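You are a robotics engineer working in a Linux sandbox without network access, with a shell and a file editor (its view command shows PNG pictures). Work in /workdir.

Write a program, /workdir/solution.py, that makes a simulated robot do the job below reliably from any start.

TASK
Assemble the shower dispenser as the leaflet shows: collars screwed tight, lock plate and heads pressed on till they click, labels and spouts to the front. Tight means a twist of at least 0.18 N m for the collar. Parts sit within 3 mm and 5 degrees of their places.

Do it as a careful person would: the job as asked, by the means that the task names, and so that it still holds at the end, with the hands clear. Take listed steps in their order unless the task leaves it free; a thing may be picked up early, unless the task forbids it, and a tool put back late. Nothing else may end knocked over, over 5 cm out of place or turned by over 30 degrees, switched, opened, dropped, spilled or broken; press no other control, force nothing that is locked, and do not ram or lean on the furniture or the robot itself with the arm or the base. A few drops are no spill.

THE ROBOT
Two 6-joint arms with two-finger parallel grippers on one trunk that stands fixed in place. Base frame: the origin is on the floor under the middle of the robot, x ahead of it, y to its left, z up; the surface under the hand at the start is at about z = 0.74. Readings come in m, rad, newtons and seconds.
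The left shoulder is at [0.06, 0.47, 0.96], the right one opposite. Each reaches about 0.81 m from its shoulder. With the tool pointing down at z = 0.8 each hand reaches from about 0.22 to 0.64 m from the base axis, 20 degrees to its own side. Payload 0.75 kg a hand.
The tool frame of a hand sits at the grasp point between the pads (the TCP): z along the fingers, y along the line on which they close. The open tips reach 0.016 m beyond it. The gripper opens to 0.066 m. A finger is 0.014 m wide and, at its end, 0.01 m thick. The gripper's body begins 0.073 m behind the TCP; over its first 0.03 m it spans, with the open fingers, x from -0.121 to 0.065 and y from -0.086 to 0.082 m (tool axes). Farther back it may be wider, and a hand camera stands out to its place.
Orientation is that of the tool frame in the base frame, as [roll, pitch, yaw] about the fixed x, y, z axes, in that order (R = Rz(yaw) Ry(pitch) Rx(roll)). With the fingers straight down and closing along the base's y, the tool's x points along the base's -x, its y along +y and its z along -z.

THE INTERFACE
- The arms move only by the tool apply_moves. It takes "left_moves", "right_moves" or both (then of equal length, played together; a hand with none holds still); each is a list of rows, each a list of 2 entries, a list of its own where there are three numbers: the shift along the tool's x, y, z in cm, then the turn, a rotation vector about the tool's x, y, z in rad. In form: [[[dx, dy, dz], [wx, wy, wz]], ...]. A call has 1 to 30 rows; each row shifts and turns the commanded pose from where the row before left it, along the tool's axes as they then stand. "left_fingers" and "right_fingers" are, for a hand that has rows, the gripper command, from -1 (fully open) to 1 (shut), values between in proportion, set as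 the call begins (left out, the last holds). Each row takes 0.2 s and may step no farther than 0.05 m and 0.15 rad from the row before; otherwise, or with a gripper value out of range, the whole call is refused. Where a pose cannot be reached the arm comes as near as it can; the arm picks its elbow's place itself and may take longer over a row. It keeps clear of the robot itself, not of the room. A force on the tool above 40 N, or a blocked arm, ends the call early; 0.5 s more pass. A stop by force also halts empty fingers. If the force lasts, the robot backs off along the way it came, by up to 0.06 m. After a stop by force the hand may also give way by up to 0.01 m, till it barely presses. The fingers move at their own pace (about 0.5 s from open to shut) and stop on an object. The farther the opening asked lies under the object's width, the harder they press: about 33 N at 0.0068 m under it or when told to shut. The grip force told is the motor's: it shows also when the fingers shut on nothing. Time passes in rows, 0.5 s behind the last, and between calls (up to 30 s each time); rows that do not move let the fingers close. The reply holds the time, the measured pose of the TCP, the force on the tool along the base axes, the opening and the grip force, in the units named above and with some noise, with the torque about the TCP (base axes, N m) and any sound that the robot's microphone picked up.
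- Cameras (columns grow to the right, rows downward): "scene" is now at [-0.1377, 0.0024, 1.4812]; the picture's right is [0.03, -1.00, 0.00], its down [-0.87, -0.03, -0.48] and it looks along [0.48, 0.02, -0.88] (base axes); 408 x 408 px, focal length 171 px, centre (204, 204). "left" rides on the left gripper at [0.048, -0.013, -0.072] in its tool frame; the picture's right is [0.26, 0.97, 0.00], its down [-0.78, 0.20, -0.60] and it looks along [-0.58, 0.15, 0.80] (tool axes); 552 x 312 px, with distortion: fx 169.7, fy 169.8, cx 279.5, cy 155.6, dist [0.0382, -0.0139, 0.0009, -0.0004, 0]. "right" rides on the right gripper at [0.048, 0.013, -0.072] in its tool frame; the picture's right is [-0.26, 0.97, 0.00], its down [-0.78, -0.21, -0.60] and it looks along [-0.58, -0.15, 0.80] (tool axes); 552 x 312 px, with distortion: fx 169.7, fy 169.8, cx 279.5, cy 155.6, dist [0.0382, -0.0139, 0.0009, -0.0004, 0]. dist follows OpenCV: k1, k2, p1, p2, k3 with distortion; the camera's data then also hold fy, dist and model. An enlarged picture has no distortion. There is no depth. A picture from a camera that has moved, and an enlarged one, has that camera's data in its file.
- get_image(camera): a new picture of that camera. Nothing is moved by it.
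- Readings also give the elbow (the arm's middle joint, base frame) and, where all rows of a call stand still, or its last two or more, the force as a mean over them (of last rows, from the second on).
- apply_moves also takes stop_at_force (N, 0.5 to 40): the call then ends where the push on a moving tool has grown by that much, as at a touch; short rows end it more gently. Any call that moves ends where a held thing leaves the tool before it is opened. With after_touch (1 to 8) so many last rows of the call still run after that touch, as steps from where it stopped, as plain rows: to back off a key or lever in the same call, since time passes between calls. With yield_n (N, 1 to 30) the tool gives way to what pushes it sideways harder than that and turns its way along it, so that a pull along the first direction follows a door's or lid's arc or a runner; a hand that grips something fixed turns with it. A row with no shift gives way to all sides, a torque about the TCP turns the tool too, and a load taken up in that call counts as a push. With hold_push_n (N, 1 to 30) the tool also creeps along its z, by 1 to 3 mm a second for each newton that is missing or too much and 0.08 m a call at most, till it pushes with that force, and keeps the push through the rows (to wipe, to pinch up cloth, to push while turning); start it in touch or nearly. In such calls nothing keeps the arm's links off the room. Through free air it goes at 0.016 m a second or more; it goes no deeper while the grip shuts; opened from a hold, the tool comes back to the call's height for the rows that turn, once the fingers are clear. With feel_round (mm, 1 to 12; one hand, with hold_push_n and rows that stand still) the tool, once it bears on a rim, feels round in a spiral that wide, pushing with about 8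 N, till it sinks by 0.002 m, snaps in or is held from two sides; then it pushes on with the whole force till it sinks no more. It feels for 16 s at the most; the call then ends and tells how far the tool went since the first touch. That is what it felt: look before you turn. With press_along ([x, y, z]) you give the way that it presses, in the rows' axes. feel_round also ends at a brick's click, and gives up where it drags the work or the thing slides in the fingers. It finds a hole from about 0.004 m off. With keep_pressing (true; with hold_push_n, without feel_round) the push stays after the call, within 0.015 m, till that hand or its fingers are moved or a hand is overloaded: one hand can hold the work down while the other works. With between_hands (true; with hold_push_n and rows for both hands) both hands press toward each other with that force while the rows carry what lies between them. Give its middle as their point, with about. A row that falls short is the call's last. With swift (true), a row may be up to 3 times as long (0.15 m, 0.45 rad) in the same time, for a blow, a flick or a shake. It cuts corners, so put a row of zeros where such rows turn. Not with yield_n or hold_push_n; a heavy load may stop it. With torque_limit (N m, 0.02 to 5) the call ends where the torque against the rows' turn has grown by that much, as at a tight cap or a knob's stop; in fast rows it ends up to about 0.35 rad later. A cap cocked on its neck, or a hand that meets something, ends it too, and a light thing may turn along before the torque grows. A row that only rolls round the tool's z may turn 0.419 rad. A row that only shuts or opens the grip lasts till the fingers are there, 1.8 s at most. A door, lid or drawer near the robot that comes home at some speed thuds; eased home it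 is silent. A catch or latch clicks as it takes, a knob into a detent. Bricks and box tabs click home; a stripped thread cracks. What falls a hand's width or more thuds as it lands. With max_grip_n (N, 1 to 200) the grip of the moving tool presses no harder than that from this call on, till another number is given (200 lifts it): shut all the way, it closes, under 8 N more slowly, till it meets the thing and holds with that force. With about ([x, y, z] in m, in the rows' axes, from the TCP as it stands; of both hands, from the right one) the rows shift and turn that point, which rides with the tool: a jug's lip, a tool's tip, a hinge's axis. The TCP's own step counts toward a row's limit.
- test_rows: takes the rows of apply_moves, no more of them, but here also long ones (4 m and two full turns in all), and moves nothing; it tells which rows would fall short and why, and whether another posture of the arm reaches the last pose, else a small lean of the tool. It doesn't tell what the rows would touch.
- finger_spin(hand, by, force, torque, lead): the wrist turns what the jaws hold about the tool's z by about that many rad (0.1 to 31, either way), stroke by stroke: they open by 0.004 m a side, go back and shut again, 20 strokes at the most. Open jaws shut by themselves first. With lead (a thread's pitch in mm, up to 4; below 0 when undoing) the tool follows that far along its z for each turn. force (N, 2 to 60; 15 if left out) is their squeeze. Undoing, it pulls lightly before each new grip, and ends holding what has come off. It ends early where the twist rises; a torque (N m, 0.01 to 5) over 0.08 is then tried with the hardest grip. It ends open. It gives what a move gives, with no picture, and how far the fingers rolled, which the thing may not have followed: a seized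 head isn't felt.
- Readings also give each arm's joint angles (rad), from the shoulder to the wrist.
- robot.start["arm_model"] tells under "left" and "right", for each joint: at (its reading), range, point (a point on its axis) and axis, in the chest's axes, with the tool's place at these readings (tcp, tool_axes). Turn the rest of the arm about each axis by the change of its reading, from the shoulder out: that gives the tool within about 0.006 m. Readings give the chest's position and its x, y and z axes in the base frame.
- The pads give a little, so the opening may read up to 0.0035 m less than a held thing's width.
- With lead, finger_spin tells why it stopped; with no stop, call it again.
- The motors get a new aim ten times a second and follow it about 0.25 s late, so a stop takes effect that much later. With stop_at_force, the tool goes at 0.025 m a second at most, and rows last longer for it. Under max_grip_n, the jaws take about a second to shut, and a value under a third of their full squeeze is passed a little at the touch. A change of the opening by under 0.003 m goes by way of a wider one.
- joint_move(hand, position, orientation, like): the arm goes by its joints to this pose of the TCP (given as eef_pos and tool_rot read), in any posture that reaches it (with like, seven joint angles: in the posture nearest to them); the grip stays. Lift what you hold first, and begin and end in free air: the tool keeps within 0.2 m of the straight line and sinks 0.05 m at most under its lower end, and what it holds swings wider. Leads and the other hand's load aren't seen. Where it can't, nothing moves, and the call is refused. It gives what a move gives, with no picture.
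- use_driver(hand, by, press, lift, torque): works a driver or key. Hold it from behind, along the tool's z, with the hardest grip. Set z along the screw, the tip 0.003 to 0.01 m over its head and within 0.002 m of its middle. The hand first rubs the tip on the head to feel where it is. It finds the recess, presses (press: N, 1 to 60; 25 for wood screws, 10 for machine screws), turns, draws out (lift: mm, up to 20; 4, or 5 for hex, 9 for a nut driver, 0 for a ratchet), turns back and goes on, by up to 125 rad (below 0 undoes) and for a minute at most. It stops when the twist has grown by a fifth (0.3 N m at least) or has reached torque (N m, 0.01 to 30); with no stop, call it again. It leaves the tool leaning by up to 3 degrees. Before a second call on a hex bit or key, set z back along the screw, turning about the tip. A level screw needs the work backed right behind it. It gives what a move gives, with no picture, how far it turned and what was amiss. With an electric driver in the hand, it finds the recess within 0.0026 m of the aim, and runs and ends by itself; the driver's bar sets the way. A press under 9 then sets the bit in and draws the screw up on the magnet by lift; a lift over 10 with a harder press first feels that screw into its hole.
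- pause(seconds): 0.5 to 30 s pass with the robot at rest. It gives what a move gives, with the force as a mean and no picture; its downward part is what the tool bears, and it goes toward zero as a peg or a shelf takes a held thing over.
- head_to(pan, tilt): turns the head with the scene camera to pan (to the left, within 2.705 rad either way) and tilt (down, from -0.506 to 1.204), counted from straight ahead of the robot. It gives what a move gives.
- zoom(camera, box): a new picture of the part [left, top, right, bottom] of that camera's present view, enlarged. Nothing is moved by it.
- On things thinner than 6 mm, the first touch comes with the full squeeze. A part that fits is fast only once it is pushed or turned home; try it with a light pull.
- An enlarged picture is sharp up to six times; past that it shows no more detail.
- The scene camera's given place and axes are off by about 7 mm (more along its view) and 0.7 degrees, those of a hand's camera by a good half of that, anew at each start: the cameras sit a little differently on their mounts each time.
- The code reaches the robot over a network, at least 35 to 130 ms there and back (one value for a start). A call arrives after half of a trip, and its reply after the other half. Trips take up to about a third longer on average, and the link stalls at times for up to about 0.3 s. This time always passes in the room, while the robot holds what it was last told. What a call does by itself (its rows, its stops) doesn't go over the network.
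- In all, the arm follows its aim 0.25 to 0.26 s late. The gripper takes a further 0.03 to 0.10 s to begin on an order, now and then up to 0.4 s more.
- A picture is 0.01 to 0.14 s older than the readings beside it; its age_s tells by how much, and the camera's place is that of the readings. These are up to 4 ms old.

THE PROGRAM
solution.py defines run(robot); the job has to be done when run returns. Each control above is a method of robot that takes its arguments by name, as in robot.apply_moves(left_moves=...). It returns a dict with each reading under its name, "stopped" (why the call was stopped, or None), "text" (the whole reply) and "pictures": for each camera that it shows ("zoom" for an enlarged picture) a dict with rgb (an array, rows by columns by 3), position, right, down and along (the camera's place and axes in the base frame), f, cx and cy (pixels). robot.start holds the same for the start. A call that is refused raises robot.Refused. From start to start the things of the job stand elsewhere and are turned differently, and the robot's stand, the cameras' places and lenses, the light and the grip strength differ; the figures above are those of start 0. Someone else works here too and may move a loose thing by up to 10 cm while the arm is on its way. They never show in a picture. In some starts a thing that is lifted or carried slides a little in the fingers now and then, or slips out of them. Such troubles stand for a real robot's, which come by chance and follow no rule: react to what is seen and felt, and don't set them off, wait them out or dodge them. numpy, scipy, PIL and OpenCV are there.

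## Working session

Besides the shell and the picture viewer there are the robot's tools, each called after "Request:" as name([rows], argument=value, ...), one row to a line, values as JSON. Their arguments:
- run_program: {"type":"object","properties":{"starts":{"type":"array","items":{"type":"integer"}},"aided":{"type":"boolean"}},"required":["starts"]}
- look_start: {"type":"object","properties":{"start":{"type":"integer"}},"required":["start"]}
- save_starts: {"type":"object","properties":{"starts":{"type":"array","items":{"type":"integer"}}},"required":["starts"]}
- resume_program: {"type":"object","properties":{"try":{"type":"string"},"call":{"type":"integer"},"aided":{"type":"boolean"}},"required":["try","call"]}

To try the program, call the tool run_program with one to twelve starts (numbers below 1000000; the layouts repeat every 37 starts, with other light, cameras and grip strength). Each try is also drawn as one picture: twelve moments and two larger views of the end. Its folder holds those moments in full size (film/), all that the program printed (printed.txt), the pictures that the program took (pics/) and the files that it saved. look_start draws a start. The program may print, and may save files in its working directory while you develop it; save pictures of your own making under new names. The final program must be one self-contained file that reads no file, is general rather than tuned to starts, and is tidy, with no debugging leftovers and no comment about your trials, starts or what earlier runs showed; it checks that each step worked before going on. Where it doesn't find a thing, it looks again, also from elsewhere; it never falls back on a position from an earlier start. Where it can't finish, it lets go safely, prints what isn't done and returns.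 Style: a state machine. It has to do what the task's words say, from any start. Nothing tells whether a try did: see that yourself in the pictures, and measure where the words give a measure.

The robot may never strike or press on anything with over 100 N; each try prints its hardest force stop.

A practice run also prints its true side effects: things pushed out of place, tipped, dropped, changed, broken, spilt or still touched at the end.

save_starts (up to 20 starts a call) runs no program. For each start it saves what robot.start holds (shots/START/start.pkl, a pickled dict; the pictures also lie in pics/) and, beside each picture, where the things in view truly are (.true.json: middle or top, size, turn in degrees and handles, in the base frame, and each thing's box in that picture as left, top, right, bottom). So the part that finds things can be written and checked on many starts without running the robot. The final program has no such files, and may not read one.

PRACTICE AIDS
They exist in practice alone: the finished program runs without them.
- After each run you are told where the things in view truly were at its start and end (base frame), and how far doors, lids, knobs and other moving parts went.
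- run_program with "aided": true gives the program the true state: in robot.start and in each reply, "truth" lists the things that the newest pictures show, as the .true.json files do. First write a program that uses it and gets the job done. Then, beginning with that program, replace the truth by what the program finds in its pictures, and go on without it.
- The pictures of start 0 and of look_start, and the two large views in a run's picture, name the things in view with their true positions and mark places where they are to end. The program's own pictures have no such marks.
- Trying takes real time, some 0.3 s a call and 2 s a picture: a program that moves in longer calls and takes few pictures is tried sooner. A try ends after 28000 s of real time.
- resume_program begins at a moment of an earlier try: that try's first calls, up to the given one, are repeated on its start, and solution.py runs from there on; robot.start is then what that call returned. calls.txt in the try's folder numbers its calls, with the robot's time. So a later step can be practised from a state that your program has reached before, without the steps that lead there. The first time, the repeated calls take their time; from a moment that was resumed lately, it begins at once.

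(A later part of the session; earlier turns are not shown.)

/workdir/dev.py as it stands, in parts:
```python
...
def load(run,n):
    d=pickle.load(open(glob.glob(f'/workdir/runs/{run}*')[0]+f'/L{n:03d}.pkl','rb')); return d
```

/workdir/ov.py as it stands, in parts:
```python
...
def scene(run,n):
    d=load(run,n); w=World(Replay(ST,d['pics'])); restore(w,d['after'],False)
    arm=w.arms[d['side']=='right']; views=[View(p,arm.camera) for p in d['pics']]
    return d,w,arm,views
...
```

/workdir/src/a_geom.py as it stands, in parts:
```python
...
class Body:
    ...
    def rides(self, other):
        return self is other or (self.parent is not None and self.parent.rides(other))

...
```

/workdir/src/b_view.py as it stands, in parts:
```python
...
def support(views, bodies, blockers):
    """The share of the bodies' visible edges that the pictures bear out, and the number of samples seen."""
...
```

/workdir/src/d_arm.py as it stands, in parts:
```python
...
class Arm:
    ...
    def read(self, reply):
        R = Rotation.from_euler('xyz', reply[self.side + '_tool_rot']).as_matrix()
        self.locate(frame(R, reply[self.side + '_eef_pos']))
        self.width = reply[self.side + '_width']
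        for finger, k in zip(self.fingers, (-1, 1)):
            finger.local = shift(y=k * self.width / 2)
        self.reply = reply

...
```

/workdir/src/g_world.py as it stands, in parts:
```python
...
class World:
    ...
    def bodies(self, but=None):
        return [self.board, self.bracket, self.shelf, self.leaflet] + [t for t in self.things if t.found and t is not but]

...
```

```bash
cd /workdir; cat src/i_skills.py; cat dbg.py exp.py ed.py mk.sh lg.sh
```

```text
# ---------------------------------------------------------------- what the hands do


def load_of(world, arm):
    return next((thing for thing in world.things if thing.parent is arm.tool), None)


def parking(arm):
    return backward(frame(turn(arm.sign * 20 * DEG * Z) @ DOWN, (0.14, arm.sign * 0.11, 0.16)))[0]


def travel(world, arm, q, width=None):
    """Takes the tool, and what it holds, over all that is in the way to a posture."""
    load = load_of(world, arm)
    path = Room(world.bodies(but=load)).route(arm, q, load)
    if path is None:
        raise Trouble('no free way for the %s hand' % arm.side)
    if not arm.follow(path[(len(path) - 1) % 2::2], width):
        raise Trouble('the %s arm was stopped on its way' % arm.side)


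def park(world, arms):
    for arm in arms:
        if np.abs(arm.q - parking(arm)).max() > 0.1:
            travel(world, arm, parking(arm))


def bring(world, arm, goal, width=None):
    """Travels to a pose of the tool with the other arm out of the way. An arm that has not yet been seen
    against the board goes by way of a look at the bracket."""
    park(world, [other for other in world.arms if other is not arm])
    if not len(arm.drift.postures):
        get_bearings(world, arm)
    q, play = arm.posture(goal)
    if play < 0:
        raise Trouble('out of reach of the %s hand' % arm.side)
    travel(world, arm, q, width)


def get_bearings(world, arm):
    for tilt, yaw, x, y, z in ((0, 50, 0.07, 0.12, 0.23), (0, 20, 0.12, 0.2, 0.25), (-15, 70, 0.03, 0.16, 0.22)):
        goal = frame(turn(-arm.sign * yaw * DEG * Z) @ DOWN, (x, arm.sign * y, z)) @ spin(Y, tilt * DEG)
        while arm.posture(goal)[1] < 0.3:
            goal = frame(p=0.01 * unit((arm.mount[:3, 3] - goal[:3, 3]) * (1, 1, 0))) @ goal
        travel(world, arm, arm.posture(goal)[0], OPEN)
        if (arm.calibrated or world.calibrate(arm)) and world.look(arm):
            return
    raise Trouble('the %s camera does not make out the board' % arm.side)


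def examine(world, arm, thing):
    """Looks at a loose part; where it is not as expected, seeks it close by. Tells whether it has stayed put."""
    before = thing.pose
    views = look_at(world, arm, [thing])
    if thing.credit < GOOD:
        world.find(thing, views, thing.kind.centre(before), 0.13, (thing.credit, thing.local))
        if thing.found and apart(thing.kind, thing.pose, before) > 4 * MM:
            world.look(arm, [thing])
    thing.found = thing.sure = thing.credit > FAIR
    return thing.found and apart(thing.kind, thing.pose, before) < 8 * MM


def take(world, move):
    """Goes to a part, grips it and lifts it free. Tells whether the part was still where the move expected it."""
    arm, thing = move.arm, move.thing
    back, rise = thing.kind.grasps.back, rise_from(thing)
    bring(world, arm, move.taking(back), move.opening)
    if not examine(world, arm, thing):
        return False
    arm.settle(move.taking(back), across=2 * MM, height=5 * MM, angle=1.5 * DEG)
    arm.glide(move.taking(14 * MM))
    if not examine(world, arm, thing):
        arm.glide(arm.pose() @ shift(z=14 * MM - back))
        return False
    arm.settle(move.taking(14 * MM), height=4 * MM)
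    arm.glide(move.taking())
    arm.settle(move.taking(), across=1.2 * MM, tries=4)
    arm.call([STILL] * 4, 0.0, max_grip_n=200)
    if abs(arm.width - move.width + 1.5 * MM) > 4 * MM:
        arm.grip(move.opening)
        arm.glide(arm.pose() @ shift(z=-back))
        raise Trouble('the %s did not come into the fingers' % thing.name)
    thing.attach(arm.tool)
    thing.local[1, 3] = inv(move.grasp)[1, 3]
    arm.glide(shift(z=rise) @ arm.pose())
    return True


def look_at(world, arm, things, points=None):
    views = world.look(arm, things, points)
    if views is None:
        raise Trouble('the %s camera does not make out the board' % arm.side)
    return views


def aim(world, move, height, level, aside=np.zeros(3)):
    """Holds the part at a height over its seat, looking and correcting till the given level of it is centred."""
    arm, thing, seat = move.arm, move.thing, move.seat
    last = isinstance(seat, Seat) and height == seat.stations[-1, 0]
    across, angle = (0.6 * MM, min(0.8 * DEG, 0.8 * MM / thing.kind.bounds[1, 1])) if last else (1.5 * MM, 1.2 * DEG)
    for _ in range(4):
        entry = carry(thing.pose, (0, 0, level))
        points = np.vstack([entry + around(thing.kind.bounds[1, 0] / MM, (0,), 4), seat.pose[:3, 3] + (level + height - 8 * MM) * Z])
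        look_at(world, arm, [thing] + [seat.on] * isinstance(seat.on, Thing), points)
        goal, point = frame(p=aside) @ move.placing(height), carry(thing.local, (0, 0, level))
        away, askew = arm.miss(goal, point)
        if length(away[:2]) < across and length(askew) < 1.2 * angle:
            return
        if arm.settle(goal, point, 0.8 * across, 2 * MM, angle) and length(away[:2]) < 3 * across and length(askew) < 2 * DEG:
            return


def deliver(world, move):
    arm, seat = move.arm, move.seat
    bring(world, arm, move.placing(seat.stations[0, 0]))
    for height, level in seat.stations:
        arm.glide(move.placing(height))
        aim(world, move, height, level)


def sink(move, aside=np.zeros(3)):
    """Lowers the part in short steps till it goes no farther. Gives how far above its seat it has stayed."""
    arm, floor = move.arm, 4 * MM * (move.thing.kind is PLATE) - 5 * MM * (move.thing.kind is not PLATE)
    height, before = -arm.miss(move.placing(0))[0][2], np.inf
    while height < before - 1.5 * MM and height > floor + 2 * MM:
        arm.glide(frame(p=aside) @ move.placing(max(height - 9 * MM, floor)), touch=True)
        height, before = -arm.miss(move.placing(0))[0][2], height
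    return height


def insert(world, move):
    """Lowers the part into its seat; where it catches on the way, lifts it, aims afresh and tries again."""
    arm, thing, seat = move.arm, move.thing, move.seat
    aside = np.zeros(3)
    for attempt in range(7):
        if sink(move, aside) < seat.rest + 4 * MM:
            look_at(world, arm, [thing] + [seat.on] * isinstance(seat.on, Thing))
            if seat.misfit(thing)[1] < seat.rest + 4 * MM:
                return
        aside = min(attempt, 3) * 0.35 * MM * vec(np.cos(2.4 * attempt), np.sin(2.4 * attempt), 0)
        arm.glide(move.placing(seat.stations[-1, 0]))
        aim(world, move, *seat.stations[-1], aside)
    raise Trouble('the %s does not go into its place' % thing.name)


def let_go(world, move):
    arm, thing = move.arm, move.thing
    thing.attach(None)
    thing.doubt = spread(1, 1, 1.5, 1, 1, 1)
    arm.call([STILL] * 3, move.opening)
    arm.glide(arm.pose() @ shift(z=-thing.kind.grasps.back))


# ---------------------------------------------------------------- screwing a collar tight

PITCH = 3.2 * MM
TIGHT = 0.3
COLLAR_OPENING = 45 * MM


def collar_grasp(collar, angles, tilt):
    return frame(p=collar.pose[:3, 3] + 11 * MM * Z) @ spin(Z, angles) @ frame(DOWN) @ spin(Y, tilt) @ shift(z=-8 * MM)


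def plan_stroke(world, collar, at_hand):
    """The arm, the tool's tilt and its first and last angle about the collar that make the longest clockwise turn."""
    room, angles, options = Room(world.bodies(but=collar)), -np.arange(0, 720, 6) * DEG, []
    for arm, tilt in product(world.arms, vec(0, 6, -6, 12, -12, 20, -20, 30, -30) * DEG):
        tools = collar_grasp(collar, angles, tilt)
        q, play = arm.posture(tools)
        free = (room.strain(arm, tools, COLLAR_OPENING) < NEVER) & (play > 0.17)
        breaks = np.flatnonzero(np.r_[True, ~(free[1:] & free[:-1]) | (np.abs(np.diff(q, axis=0)).max(1) > 0.25), True])
        k = np.diff(breaks).argmax()
        first, last = angles[breaks[k]], angles[breaks[k + 1] - 1]
        ease = min(np.median(play[breaks[k]:breaks[k + 1]]), 0.5)
        options.append((first - last - 6 * abs(tilt) + 4 * ease + 0.3 * (arm is at_hand), arm, tilt, first, last))
    _, arm, tilt, first, last = max(options, key=lambda option: option[0])
    if first - last < 0.6:
        raise Trouble('no hand can turn the collar')
    return arm, tilt, first, last


def stroke(arm, collar, tilt, first, last, idle):
    """Turns the held collar with a light push, slowly where its twist rises. Tells whether it has come tight, and
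    the angle reached. The twists felt while it ran free are added to idle."""
    axis, angle, near, strong = Body(local=collar.pose), first, 0, 0
    axis.local[2, 3] -= 4 * MM
    while angle > last + 0.03:
        angles = angle - 0.03 if near else np.arange(angle - 0.06, max(last, angle - 1.6) - 0.03, -0.06)
        angles = np.atleast_1d(angles)
        tools = shift(z=(angles - first) * PITCH / (2 * np.pi)) @ collar_grasp(axis, angles, tilt)
        free = arm.follow(arm.posture(tools)[0], touch=True, wait=3, **({} if near else {'torque_limit': 0.12}))
        if arm.width < 24 * MM:
            raise Trouble('the collar has left the fingers')
        angle = angles[-1] if free else angle + wrap(heading(arm.pose()) - heading(collar_grasp(axis, angle, tilt)))
        felt = arm.reply[arm.side + '_moment'][2]
        twist = felt - np.clip(np.median(idle), 0, 0.2)
        strong = strong + 1 if twist > 0.22 else 0
        if (twist > TIGHT and strong > 1) or twist > 1.4 * TIGHT or strong > 5:
            return True, angle
        if free and not near and twist < 0.13:
            idle.append(felt)
        near = 6 if twist > 0.13 or not free else max(near - 1, 0)
    return False, angle


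def tighten(world, seat, at_hand):
    """Screws the collar down stroke by stroke, with a look before each grip."""
    collar, bottle, idle = seat.part, seat.on, [0.06]
    arm, tilt, first, last = plan_stroke(world, collar, at_hand)
    bring(world, arm, collar_grasp(collar, first, tilt) @ shift(z=-40 * MM), COLLAR_OPENING)
    look_at(world, arm, [collar, bottle])
    arm.settle(collar_grasp(collar, first, tilt) @ shift(z=-40 * MM), across=2 * MM, height=4 * MM, angle=1.5 * DEG)
    arm.glide(collar_grasp(collar, first, tilt))
    turned, tight = 0.0, False
    while not tight and turned < 5.5 * 2 * np.pi:
        look_at(world, arm, [collar, bottle])
        arm.settle(collar_grasp(collar, first, tilt), across=0.8 * MM)
        arm.call([STILL] * 4, 0.0)
        if abs(arm.width - 30 * MM) > 4 * MM:
            raise Trouble('the collar did not come into the fingers')
        height = arm.pose()[2, 3]
        tight, angle = stroke(arm, collar, tilt, first, last, idle)
        collar.local = shift(z=arm.pose()[2, 3] - height) @ collar.local
        collar.doubt = spread(0.7, 0.7, 1.5, 1, 1, 1)
        turned += first - angle
        arm.call([STILL] * 3, COLLAR_OPENING)
        if not tight:
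            arm.follow(arm.posture(collar_grasp(collar, np.linspace(angle, first, int((first - angle) / 0.14) + 2), tilt))[0])
    arm.glide(arm.pose() @ shift(z=-35 * MM))
    look_at(world, arm, [collar, bottle])
    return tight and seat.misfit(collar)[1] < 2 * MM
# ================================================================ DEV HARNESS
import pickle, time, os, traceback
np.set_printoptions(precision=1, suppress=True, linewidth=200)
U = np.repeat([1e3, 1 / DEG], 3)
class Dbg: last = None; n = 0; calls = 0; truth = {}; B = None; f = None; looks = []; t = 0; cpu = time.process_time(); PICS = True
def log(*a):
    if Dbg.f is None: Dbg.f = open('log.txt', 'w')
    print('[%d %.0fs]' % (Dbg.calls, Dbg.t), *a, file=Dbg.f, flush=True)
def draw(view, bodies, blockers=None, scale=2, gamma=0.7, apart=3, im=None, color=(255, 0, 0)):
    if im is None: im = cv2.resize((255 * (view.rgb / 255.) ** gamma).astype(np.uint8), None, fx=scale, fy=scale, interpolation=cv2.INTER_CUBIC)
    if not bodies: return im
    t = Trace(view, bodies, bodies if blockers is None else blockers, apart)
    if t.count:
        t.project()
        for u, v in (t.uv + 0.5) * scale - 0.5: cv2.circle(im, (int(round(u * 16)), int(round(v * 16))), 12, color, -1, cv2.LINE_AA, 4)
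    return im
NAME = {'green': 'shampoo bottle', 'blue': 'conditioner bottle', 'orange': 'body wash bottle'}
TRUE = {'pump': 'pump', 'collar': 'collar', 'head': 'pump head', 'plate': 'lock plate'}
def versus(th):
    if Dbg.B is None: return ''
    c = [t for t in Dbg.truth if t['name'] == (NAME[th.colour] if th.kind is BOTTLE else TRUE[th.kind.name])]
    if not c: return ''
    tr = min(c, key=lambda t: length(th.centre + Dbg.B - t['centre']))
    return 'TRUE c%s yaw %s tilt %s err %s' % ((tr['centre'] - Dbg.B) * 1e3, wrap(tr['yaw'] + 90, 360), tr['tilt'], (th.centre + Dbg.B - tr['centre']) * 1e3)
def show(th): return '%s cr %.2f c%s yaw %.1f lean %.1f %s' % (th.name, th.credit, th.centre * 1e3, heading(th.pose) / DEG, lean(th.pose) / DEG, versus(th))
class Spy:
    def __init__(self, robot):
        self.robot, self.start, self.Refused = robot, robot.start, robot.Refused; self.note(robot.start)
    def note(self, r):
        Dbg.t = r.get('time', Dbg.t)
        if r.get('truth'):
            Dbg.truth = r['truth']
            for t in r['truth']:
                if t['name'] == 'dispenser bracket':
                    B = vec(*t['centre'][:2], .75)
                    if Dbg.B is None: Dbg.B = B
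                    elif Dbg.last != (t['centre'], t['yaw']): log('BRACKET', (B - Dbg.B) * 1e3, t['yaw'] + 90)
                    Dbg.last = t['centre'], t['yaw']
    def __getattr__(self, name):
        def call(**k):
            r = getattr(self.robot, name)(**k); Dbg.calls += 1; self.note(r)
            if name not in ('get_image', 'zoom'):
                h = k.get('hand') or ('left' if 'left_moves' in k else 'right')
                extra = [l for l in r['text'].split('\n') if not l.startswith(('left_', 'right_', 'time', 'chest', 'head pan', 'Done', 'truth', 'left joints', 'right joints'))]
                log('   ', name, h[0], len(k.get(h + '_moves', ())), {a: b for a, b in k.items() if 'moves' not in a and a != 'hand'} or '', 'F', np.array(r[h + '_ft_force']), 'M %.2f' % r[h + '_moment'][2], 'w %.1f g %.0f' % (r[h + '_width'] * 1e3, r[h + '_grip_force']), r['stopped'] or '', ' | '.join(extra)[:600])
            return r
        return call
def frames(w): return [w.arms[0].tool, w.arms[1].tool, w.bracket] + w.things
def seats(w): return sum(w.steps, [])
def snapshot(w): return dict(things=[(t.name, t.found, t.sure, None if t.seat is None else seats(w).index(t.seat), t.local.copy(), None if t.parent is None else frames(w).index(t.parent), t.credit, t.doubt, t.faces.copy()) for t in w.things], done=[s.done for s in seats(w)], shelf=w.shelf.local, bracket=(w.bracket.local, w.bracket.doubt), leaflet=w.leaflet.local, scene=w.scene_camera.local, mats=dict(w.mats),
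    arms=[dict(q=a.q, told=a.told, mount=a.mount, cam=a.camera.local, width=a.width, tool=a.tool.local, drift=dict(a.drift.__dict__), slack=a.aim - a.q, calibrated=a.calibrated) for a in w.arms])
def restore(w, s, live=True):
    for t, (_, t.found, t.sure, seat, t.local, p, t.credit, t.doubt, t.faces) in zip(w.things, s['things']):
        t.parent = None if p is None else frames(w)[p]
        if 'done' in s and seat is not None: t.seat = seats(w)[seat]; t.seat.part = t; t.seat.done = s['done'][seat]
    w.shelf.local, w.leaflet.local, w.scene_camera.local, w.mats = s['shelf'], s['leaflet'], s['scene'], s['mats']
    if 'bracket' in s: w.bracket.local, w.bracket.doubt = s['bracket']
    for a, d in zip(w.arms, s['arms']):
        a.mount, a.camera.local, a.calibrated = d['mount'], d['cam'], d['calibrated']; a.drift.__dict__.update(d['drift'])
        a.locate(a.told if live else d['told']); a.aim = a.q + d['slack']
        if not live:
            a.width = d['width']; a.tool.local = d['tool']
            for f, k in zip(a.fingers, (-1, 1)): f.local = shift(y=k * a.width / 2)
_view = View.__init__
def view_init(self, picture, camera): _view(self, picture, camera); self.picture = picture
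View.__init__ = view_init
_look = World.look
def look(self, arm, focus=(), points=None, **k):
    before = snapshot(self); guess = arm.pose(); taken = []
    _pic = self.picture
    def picture(*a, **k): taken.append(_pic(*a, **k)); return taken[-1]
    self.picture = picture
    try: views = _look(self, arm, focus, points, **k)
    finally: del self.picture
    Dbg.n += 1; bl = self.bodies() + arm.fingers
    log('LOOK', Dbg.n, arm.side, 'FAILED' if views is None else '', 'tool', arm.pose()[:3, 3] * 1e3, 'moved', offset(guess, arm.pose()) * U, 'board %.2f %d' % support(taken[:1], [self.board, self.bracket], bl), 'br', (offset(np.eye(4), self.bracket.local) * U)[[0, 1, 5]])
    for t in focus: log('      ', show(t), 'inhand %s' % (np.r_[t.local[:3, 3] * 1e3, t.local[:3, 2] / DEG],) if t.held else '')
    if Dbg.PICS:
        ims = [draw(v, list(focus), bl, 1.5, apart=7, color=(0, 255, 0), im=draw(v, [b for b in bl if b not in focus and b is not self.leaflet], bl, 1.5, apart=7)) for v in taken]
        cv2.imwrite('L%03d.jpg' % Dbg.n, np.hstack([i[:460] for i in ims])[..., ::-1])
    pickle.dump(dict(before=before, after=snapshot(self), side=arm.side, focus=[self.things.index(t) for t in focus], points=points, pics=[v.picture for v in taken], truth=Dbg.truth, B=Dbg.B, call=Dbg.calls, k=k), open('L%03d.pkl' % Dbg.n, 'wb'))
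    return views
World.look = look
_survey = World.survey
def survey(self, *a, **k):
    r = _survey(self, *a, **k); log('SURVEY')
    for t in self.things:
        if not t.seat: log('      ', t.found, t.sure, show(t), t.faces if t.kind is BOTTLE else '')
    return r
World.survey = survey
_settle = Arm.settle
def settle(self, goal, point=(0, 0, 0), *a, **k):
    m0 = np.r_[self.miss(goal, point)] * U; r = _settle(self, goal, point, *a, **k); log('  settle', r, m0, '->', np.r_[self.miss(goal, point)] * U); return r
Arm.settle = settle
_glide = Arm.glide
def glide(self, goal, *a, **k):
    m0 = np.r_[self.miss(goal)] * U; r = _glide(self, goal, *a, **k); log('  glide', r, m0, '->', np.r_[self.miss(goal)] * U); return r
Arm.glide = glide
def checkpoint(w, name, **more): pickle.dump(dict(snapshot(w), B=Dbg.B, **more), open('C%03d_%s.pkl' % (Dbg.calls, name), 'wb')); log('CHECKPOINT', name)
def showmove(m):
    T = m.taking(); P = m.seat.pose @ m.turn @ m.grasp
    log('MOVE cost %.2f' % m.cost, m.arm.side, m.thing.name, getattr(m.seat, 'name', 'STAGE'), 'from', T[:3, 3] * 1e3, 'z', T[:3, 2], 'x', T[:3, 0], 'to', P[:3, 3] * 1e3, 'z', P[:3, 2], 'x', P[:3, 0], 'w', m.width * 1e3)
def resume(robot, run, name):
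    import glob
    f = sorted(glob.glob('/workdir/runs/%s*/C*%s.pkl' % (run, name)))[-1]; s = pickle.load(open(f, 'rb')); Dbg.calls = int(os.path.basename(f)[1:4]); Dbg.B = s.get('B', Dbg.B)
    if 'arm_model' not in robot.start or 'left' not in robot.start.get('pictures', {}):
        st = pickle.load(open('/workdir/shots/0/start.pkl', 'rb')); robot.start = dict(st, **{k: v for k, v in robot.start.items() if k != 'pictures'})
    w = World(robot); restore(w, s); return w, s
def run(robot):
    robot = Spy(robot); t0 = time.time()
    try:
        w, s = resume(robot, '023', 'plate'); a = w.arms[1]; p = w.things[3]
        T = lambda h: frame(p=p.pose[:3, 3] + (21 * MM + h) * Z) @ spin(Z, yaw) @ frame(DOWN)
        yaw = min((0, np.pi), key=lambda y: Room([]).strain(a, (frame(p=p.pose[:3, 3] + 21 * MM * Z) @ spin(Z, y) @ frame(DOWN))[None], OPEN)[0])
        bring(w, a, T(50 * MM), 52 * MM); look_at(w, a, [p]); a.settle(T(50 * MM)); a.glide(T(5 * MM)); look_at(w, a, [p]); a.settle(T(5 * MM))
        G = T(0)
        for i in range(16):
            r = a.call([[[0, 0, 0.3], [0, 0, 0]]] + [STILL] * 2)
            log('push', i, np.r_[a.miss(G)] * U, np.array(r['right_ft_force']), [k for k in r if 'sound' in k])
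            if 'click' in r['text'] or r['stopped']: log(r['text']); log(list(r)); break
        look_at(w, a, [p]); a.glide(T(50 * MM)); look_at(w, a, [p]); log('MISFIT', np.array(p.seat.misfit(p)) * [1e3, 1e3, 57])
        checkpoint(w, 'pressed')
        m = min((direct_move(w, t, [s for s in w.steps[4] if not s.part]) for t in w.things[10:] if not t.seat), key=lambda m: m.cost); showmove(m)
        assert take(w, m); deliver(w, m); checkpoint(w, 'over'); a = m.arm
        for i in range(14):
            r = a.call([[[0, 0, 0.3], [0, 0, 0]]] + [STILL] * 2)
            log('push', i, np.r_[a.miss(m.placing(0))] * U, np.array(r[a.side + '_ft_force']))
            if 'click' in r['text'] or r['stopped']: log(r['text']); break
        look_at(w, a, [m.thing]); let_go(w, m); examine(w, m.arm, m.thing); log('MISFIT', np.array(m.seat.misfit(m.thing)) * [1e3, 1e3, 57]); m.seat.fill(m.thing)
        checkpoint(w, 'head')
    except Exception:
        log(traceback.format_exc()); print(traceback.format_exc())
def sub(f,*pairs):
    f=f if '/' in f or f.endswith('.py') else __import__('glob').glob('/workdir/src/%s_*.py'%f)[0]
    s=open(f).read()
    for a,b in pairs:
        assert s.count(a)==1,(f,a,s.count(a)); s=s.replace(a,b)
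    open(f,'w').write(s)
def between(f,a,b,new):
    f=f if '/' in f or f.endswith('.py') else __import__('glob').glob('/workdir/src/%s_*.py'%f)[0]
    s=open(f).read(); assert s.count(a)==1,(a,s.count(a)); i=s.index(a); j=s.index(b,i) if b else len(s)
    open(f,'w').write(s[:i]+new+s[j:])
#!/bin/bash
# mk.sh exp.py -> solution.py with the dev harness
cd /workdir; (for f in src/[a-y]_*.py; do cat $f; echo; echo; done; cat dbg.py; [ -n "$1" ] && cat $1) > solution.py; python -c "import ast;ast.parse(open('solution.py').read())"
#!/bin/bash
# lg.sh run [from] [to]: condensed log
f=$(ls -d /workdir/runs/$1*|head -1)/log.txt
grep -v "apply_moves . [0-9]* \({'[a-z]*_fingers': -\?[0-9.]*}\)\? F \[[^]]*\] M [-0-9.]* w [0-9.]* g [0-9]* *$" $f | awk -v a=${2:-0} -v b=${3:-99999} '{ if (match($0,/^\[[0-9]+/)) n=substr($0,2,RLENGTH-1)+0; if (n>=a && n<=b) print }' | sed 's/  */ /g; s/\[ /[/g' | cut -c1-${W:-260}
```

```bash
cd /workdir; cat dev.py t8.py ov.py prof.py; ls runs | tail -8; ls runs/023*/ | head -30; tail -5 runs/023*/calls.txt | cut -c1-300
```

```text
import glob,pickle,time,sys,os
for f in sorted(glob.glob('/workdir/src/[a-y]_*.py')): exec(compile(open(f).read(),f,'exec'))
np.set_printoptions(precision=2,suppress=True,linewidth=180)
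U=np.repeat([1e3,1/DEG],3)
def draw(view,bodies,blockers=None,scale=2,gamma=0.7,apart=3,im=None,color=(255,0,0)):
    if im is None: im=cv2.resize((255*(view.rgb/255.)**gamma).astype(np.uint8),None,fx=scale,fy=scale,interpolation=cv2.INTER_CUBIC)
    if not bodies: return im
    t=Trace(view,bodies,bodies if blockers is None else blockers,apart)
    if t.count:
        t.project()
        for u,v in (t.uv+0.5)*scale-0.5: cv2.circle(im,(int(round(u*16)),int(round(v*16))),14,color,-1,cv2.LINE_AA,4)
    return im
def grid(ims,cols,name='v/a.png'):
    from PIL import Image
    h=max(i.shape[0] for i in ims);w=max(i.shape[1] for i in ims)
    M=np.zeros((h*(-(-len(ims)//cols)),w*cols,3),np.uint8)
    for k,i in enumerate(ims): M[k//cols*h:k//cols*h+i.shape[0],k%cols*w:k%cols*w+i.shape[1]]=i
    Image.fromarray(M).save(name)
SURVEY=[f'runs/012_start{s}' for s in(37,38,39,40)]+[f'runs/013_start{s}' for s in(43,45,46,48,52,54,55,58,61,64,65,70)]
def schur(views,bodies,blockers,priors,variants,reach=.4,scale_b=.15):
    """variants: list of dict old_shape->new_shape (1e-3 step). returns A,b on params"""
    n=6*len(priors); m=len(variants); A=np.zeros((n+m,n+m)); b=np.zeros(n+m)
    if n:
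        A[:n,:n]=block_diag(*[np.linalg.inv(c) for _,c in priors.values()])
        b[:n]=A[:n,:n]@np.concatenate([offset(body.local,p) for body,(p,_) in priors.items()])
    for tr in trace_all(views,bodies,blockers):
        tr.project(); scale=length(tr.pull)*MM; window=np.clip(reach*(scale+1.5),1.3,9)
        off,clear=tr.view.find_edges(tr.uv,tr.normal,window); w=clear/(1+(2*off/window)**2)**2
        w/=.4**2+np.bincount(tr.edge,w)[tr.edge]*(.2**2+(scale_b*scale)**2)
        cols=[]
        for var in variants:
            old=[x.shape for x in bodies]
            if not any(s in var for s in old): cols.append(np.zeros(tr.count)); continue
            for x in bodies: x.shape=var.get(x.shape,x.shape)
            cols.append(np.sum((tr.points()[0]-tr.P)*tr.pull,1)/1e-2)
            for x,s in zip(bodies,old): x.shape=s
        J=np.hstack([tr.jacobian(x) for x in priors]+[np.array(cols).T]); A+=J.T@(J*w[:,None]); b+=J.T@(w*off)
    if not n: return A,b
    K=np.linalg.solve(A[:n,:n],A[:n,n:]).T
    return A[n:,n:]-K@A[:n,n:],b[n:]-K@b[:n]
class Replay:
    """serves saved pictures; zooms are cut from the best saved picture"""
    def __init__(self,start,pics): self.start=start; self.pics=pics
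    def get_image(self,camera): return {'pictures':{camera:self.pics[0]}}
    def zoom(self,camera,box):
        w=View(self.pics[0],Body()); W,H=w.size.astype(int); k=W/(box[2]-box[0])
        p=dict(self.pics[0]); p.pop('dist',None); p.pop('fy',None); p['f']=w.f[0]*k; p['cx']=(p['cx']-box[0])*k; p['cy']=(p['cy']-box[1])*k
        z=View(p,Body()); v,u=np.mgrid[:H,:W]; rays=z.rays(np.c_[u.ravel(),v.ravel()]); out=np.zeros((H*W,3),np.uint8)
        for q in sorted(self.pics,key=lambda q:q['f']):
            s=View(q,Body()); uv=s.pixels(rays); ok=s.holds(uv,0); out[ok]=sample(s.rgb,uv)[ok]
        p['rgb']=out.reshape(H,W,3); return {'pictures':{'zoom':p}}
NAME={'green':'shampoo bottle','blue':'conditioner bottle','orange':'body wash bottle'}
TRUE={'pump':'pump','collar':'collar','head':'pump head','plate':'lock plate','leaflet':'leaflet'}
def against(th,truth,B):
    c=[t for t in truth if t['name']==(NAME[th.colour] if th.kind is BOTTLE else TRUE[th.kind.name])]
    if not c: return None
    tr=min(c,key=lambda t:length(th.centre+B-t['centre']))
    return (th.centre+B-tr['centre'])*1e3,round(lean(th.pose)/DEG),tr['tilt'],round(wrap(heading(th.pose)-(tr['yaw']+90)*DEG,th.kind.period or 1e-3)/DEG),tr
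def load(run,n):
    d=pickle.load(open(glob.glob(f'/workdir/runs/{run}*')[0]+f'/L{n:03d}.pkl','rb')); return d
from dev import *
ims=[]; WS={}
for run in SURVEY:
    d=pickle.load(open(run+'/log.pkl','rb')); t0=time.time()
    st=dict(d['start'],pictures={h:[l['pic'] for l in d['log'] if l['cam']==h][0] for h in('left','right')})
    w=World(Replay(st,[l['pic'] for l in d['log'][:8]]))
    ok=w.find_board(); t1=time.time(); w.find_leaflet(); t2=time.time(); w.survey()
    print(run[-2:],ok,offset(shift(*-d['B']),w.shelf.local)*U,round(t1-t0,1),round(t2-t1,1),round(time.time()-t2,1),[(offset(shift(*(t['centre']-d['B'])*[1,1,0])@spin(Z,(t['yaw']+90)*DEG),w.leaflet.local)*U)[[0,1,5]] for t in d['truth'] if t['name']=='leaflet'][0])
    for th in w.things:
        r=against(th,d['truth'],d['B']) if th.found else None
        lab=''
        if th.kind is BOTTLE and r and not r[2]:
            k=round(wrap((r[4]['yaw']+90)*DEG-heading(th.pose))/np.pi*2)%4; lab=(th.faces,k)
            if th.faces[k]<0 or (np.delete(th.faces,k)>0).any(): print('LABEL',lab)
        if not r or length(r[0])>3 or th.credit<.55 or abs(r[1]-r[2])>4 or abs(r[3])>4: print('   ',th.name,round(th.credit,2),r and r[:4],lab)
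    WS[run]=[(t.found,t.sure,t.local,t.credit,t.faces) for t in w.things],w.shelf.local,w.scene_camera.local,w.leaflet.local
    ims.append(draw(View(d['log'][1]['pic'],w.scene_camera),w.bodies()[2:],w.bodies(),scale=1)[100:330])
grid(ims,4); pickle.dump(WS,open('WS.pkl','wb'))
# ov.py run:n:pic ... -> overlays with current models (refit)
exec(open('dev.py').read())
import re
src=open('dbg.py').read()
exec(src[src.index('def restore'):src.index('_view = View')])
ST=pickle.load(open('shots/1/start.pkl','rb'))
def scene(run,n):
    d=load(run,n); w=World(Replay(ST,d['pics'])); restore(w,d['after'],False)
    arm=w.arms[d['side']=='right']; views=[View(p,arm.camera) for p in d['pics']]
    return d,w,arm,views
if __name__=='__main__':
    ims=[]
    for a in sys.argv[1:]:
        run,n,k=a.split(':'); d,w,arm,views=scene(run,int(n)); v=views[int(k)]
        bl=[b for b in w.bodies()+arm.fingers if b is not w.leaflet]
        ims+= [draw(v,[],scale=1.7),draw(v,bl,bl,scale=1.7,apart=5)]
    grid(ims,2)
import sys,glob,os,re
for run in sys.argv[1:]:
    d=glob.glob(f'runs/{run}*')[0]; rows=[]
    for l in open(d+'/log.txt'):
        m=re.match(r'\[(\d+) (\d+)s\] LOOK (\d+)',l)
        if m: rows.append((int(m[3]),int(m[1]),int(m[2]),os.path.getmtime(f'{d}/L{int(m[3]):03d}.pkl')))
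    print(run,' '.join('%d:%dc/%ds/%.0f'%(b[0],b[1]-a[1],b[2]-a[2],b[3]-a[3]) for a,b in zip(rows,rows[1:])))
    print('total',rows[-1][1]-rows[0][1],rows[-1][2]-rows[0][2],rows[-1][3]-rows[0][3])
017_start1
018_start1
019_start1
020_start1
021_start1
022_start1
023_start1
024_start1
C636_collar0.pkl
C735_collar1.pkl
C836_collar2.pkl
C884_over.pkl
C893_plate.pkl
L001.jpg
L001.pkl
L002.jpg
L002.pkl
L003.jpg
L003.pkl
L004.jpg
L004.pkl
L005.jpg
L005.pkl
L006.jpg
L006.pkl
L007.jpg
L007.pkl
L008.jpg
L008.pkl
L009.jpg
L009.pkl
L010.jpg
L010.pkl
L011.jpg
L011.pkl
L012.jpg
L012.pkl
L013.jpg
889 1382.1 s zoom
890 1384.9 s apply_moves
891 1386.9 s apply_moves
892 1386.9 s get_image
893 1387.1 s zoom
```

```bash
cd /workdir; cat > t10.py <<'E'
exec(open('ov.py').read().split("if __name__")[0])
for run in ('021','022','023','024'):
    fs=sorted(glob.glob(f'runs/{run}*/L*.pkl')); out=[]
    for f in fs:
        n=int(f[-7:-4])
        try: d,w,arm,views=scene(run,n)
        except Exception as e: continue
        bl=w.bodies()+arm.fingers
        a=support(views[:1],[w.board],bl); b=support(views[:1],[w.bracket],bl); c=support(views[:1],[w.bracket]+[t for t in w.things if t.found and t.rides(w.bracket)],bl)
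        out.append('%d:%.2f/%d %.2f/%d %.2f/%d'%(n,*a,*b,*c))
    print(run,' | '.join(out))
E
time python t10.py 2>&1 | cut -c1-2500
```

```text
021 
022 3:0.35/6 0.82/258 0.82/258
023 
024 
real	0m10.242s
user	0m9.232s
sys	0m0.498s
```

```bash
cd /workdir; sed -i 's/except Exception as e: continue/except Exception as e: print(repr(e)); break/' t10.py; python t10.py | cut -c1-400; python - <<'E'
import pickle
d=pickle.load(open('/workdir/runs/023_start1/L010.pkl','rb')); print(d['after'].keys()); print([ (t[0],t[3],t[5]) for t in d['after']['things']])
E
```

```text
NameError("name 'frames' is not defined")
021 
NameError("name 'frames' is not defined")
022 
NameError("name 'frames' is not defined")
023 
NameError("name 'frames' is not defined")
024 
dict_keys(['things', 'done', 'shelf', 'bracket', 'leaflet', 'scene', 'mats', 'arms'])
[('green bottle', 0, 2), ('blue bottle', 1, 2), ('orange bottle', 2, 2), ('plate', None, None), ('pump', 5, 5), ('pump', 4, 4), ('pump', 3, 3), ('collar', None, None), ('collar', 7, 4), ('collar', None, None), ('head', None, None), ('head', None, None), ('head', None, None)]
```

```bash
cd /workdir; sed -i "s/src.index('def restore')/src.index('def frames')/" ov.py; time python t10.py | cut -c1-2500
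```

```text
021 1:0.83/163 0.55/127 0.55/127 | 2:0.83/166 0.63/117 0.63/117 | 3:0.61/256 0.63/178 0.63/178 | 4:0.67/239 0.69/227 0.69/227 | 5:0.65/116 0.80/277 0.80/277 | 6:0.77/140 0.78/190 0.78/190 | 7:0.77/161 0.57/145 0.57/145 | 8:0.80/105 0.54/75 0.54/75 | 9:0.85/134 0.55/104 0.55/104 | 10:0.86/134 0.54/103 0.54/103
022 1:0.85/136 0.52/122 0.52/122 | 2:0.85/135 0.54/120 0.54/120 | 3:0.35/6 0.82/258 0.82/258 | 4:0.71/201 0.75/251 0.75/251 | 5:0.83/136 0.16/157 0.16/157
023 1:0.68/101 0.14/2 0.14/2 | 2:0.78/81 0.68/11 0.68/11 | 3:0.86/113 0.46/53 0.66/282 | 4:0.89/119 0.52/43 0.68/309 | 5:0.88/126 0.53/40 0.62/317 | 6:0.79/150 0.50/55 0.62/342 | 7:0.90/98 0.83/251 0.74/638 | 8:0.80/45 0.85/286 0.74/740 | 9:0.76/40 0.86/302 0.74/759 | 10:0.77/37 0.85/295 0.72/763 | 11:0.88/141 0.47/64 0.66/469 | 12:0.71/129 0.00/0 0.00/0 | 13:0.65/118 0.00/0 0.00/0 | 14:0.85/144 0.54/90 0.53/382 | 15:0.80/132 0.59/98 0.62/398 | 16:0.80/132 0.67/97 0.63/413 | 17:0.79/135 0.66/99 0.60/406 | 18:0.80/132 0.60/107 0.63/413 | 19:0.82/134 0.63/102 0.62/453 | 20:0.81/186 0.47/137 0.54/494 | 21:0.86/96 0.75/244 0.68/462 | 22:0.86/87 0.78/266 0.72/482 | 23:0.87/81 0.82/283 0.71/521 | 24:0.85/88 0.82/257 0.68/490 | 25:0.79/242 0.68/167 0.68/592 | 26:0.74/84 0.58/7 0.58/7 | 27:0.74/82 0.00/0 0.00/0 | 28:0.85/108 0.43/53 0.74/229 | 29:0.85/108 0.47/80 0.61/248 | 30:0.88/101 0.49/80 0.67/259 | 31:0.90/97 0.48/81 0.70/263 | 32:0.92/95 0.54/86 0.70/269 | 33:0.92/95 0.55/94 0.63/271 | 34:0.86/113 0.58/120 0.72/311 | 35:0.89/114 0.80/259 0.73/854 | 36:0.60/16 0.89/221 0.77/821 | 37:0.67/21 0.86/196 0.77/775 | 38:0.64/19 0.89/212 0.78/796 | 39:0.88/149 0.65/163 0.71/480 | 40:0.72/130 0.82/203 0.81/260 | 41:0.84/95 0.86/171 0.86/191 | 42:0.89/173 0.00/0 0.00/0 | 43:0.91/160 0.00/0 0.46/104 | 44:0.85/177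 0.00/0 0.49/78 | 45:0.89/168 0.00/0 0.45/103 | 46:0.84/186 0.00/0 0.52/84 | 47:0.91/166 0.00/0 0.71/384 | 48:0.91/197 0.37/59 0.70/438
024 1:0.74/206 0.10/203 0.11/951 | 2:0.70/177 0.07/243 0.08/968
real	0m15.534s
user	0m14.805s
sys	0m0.326s
```

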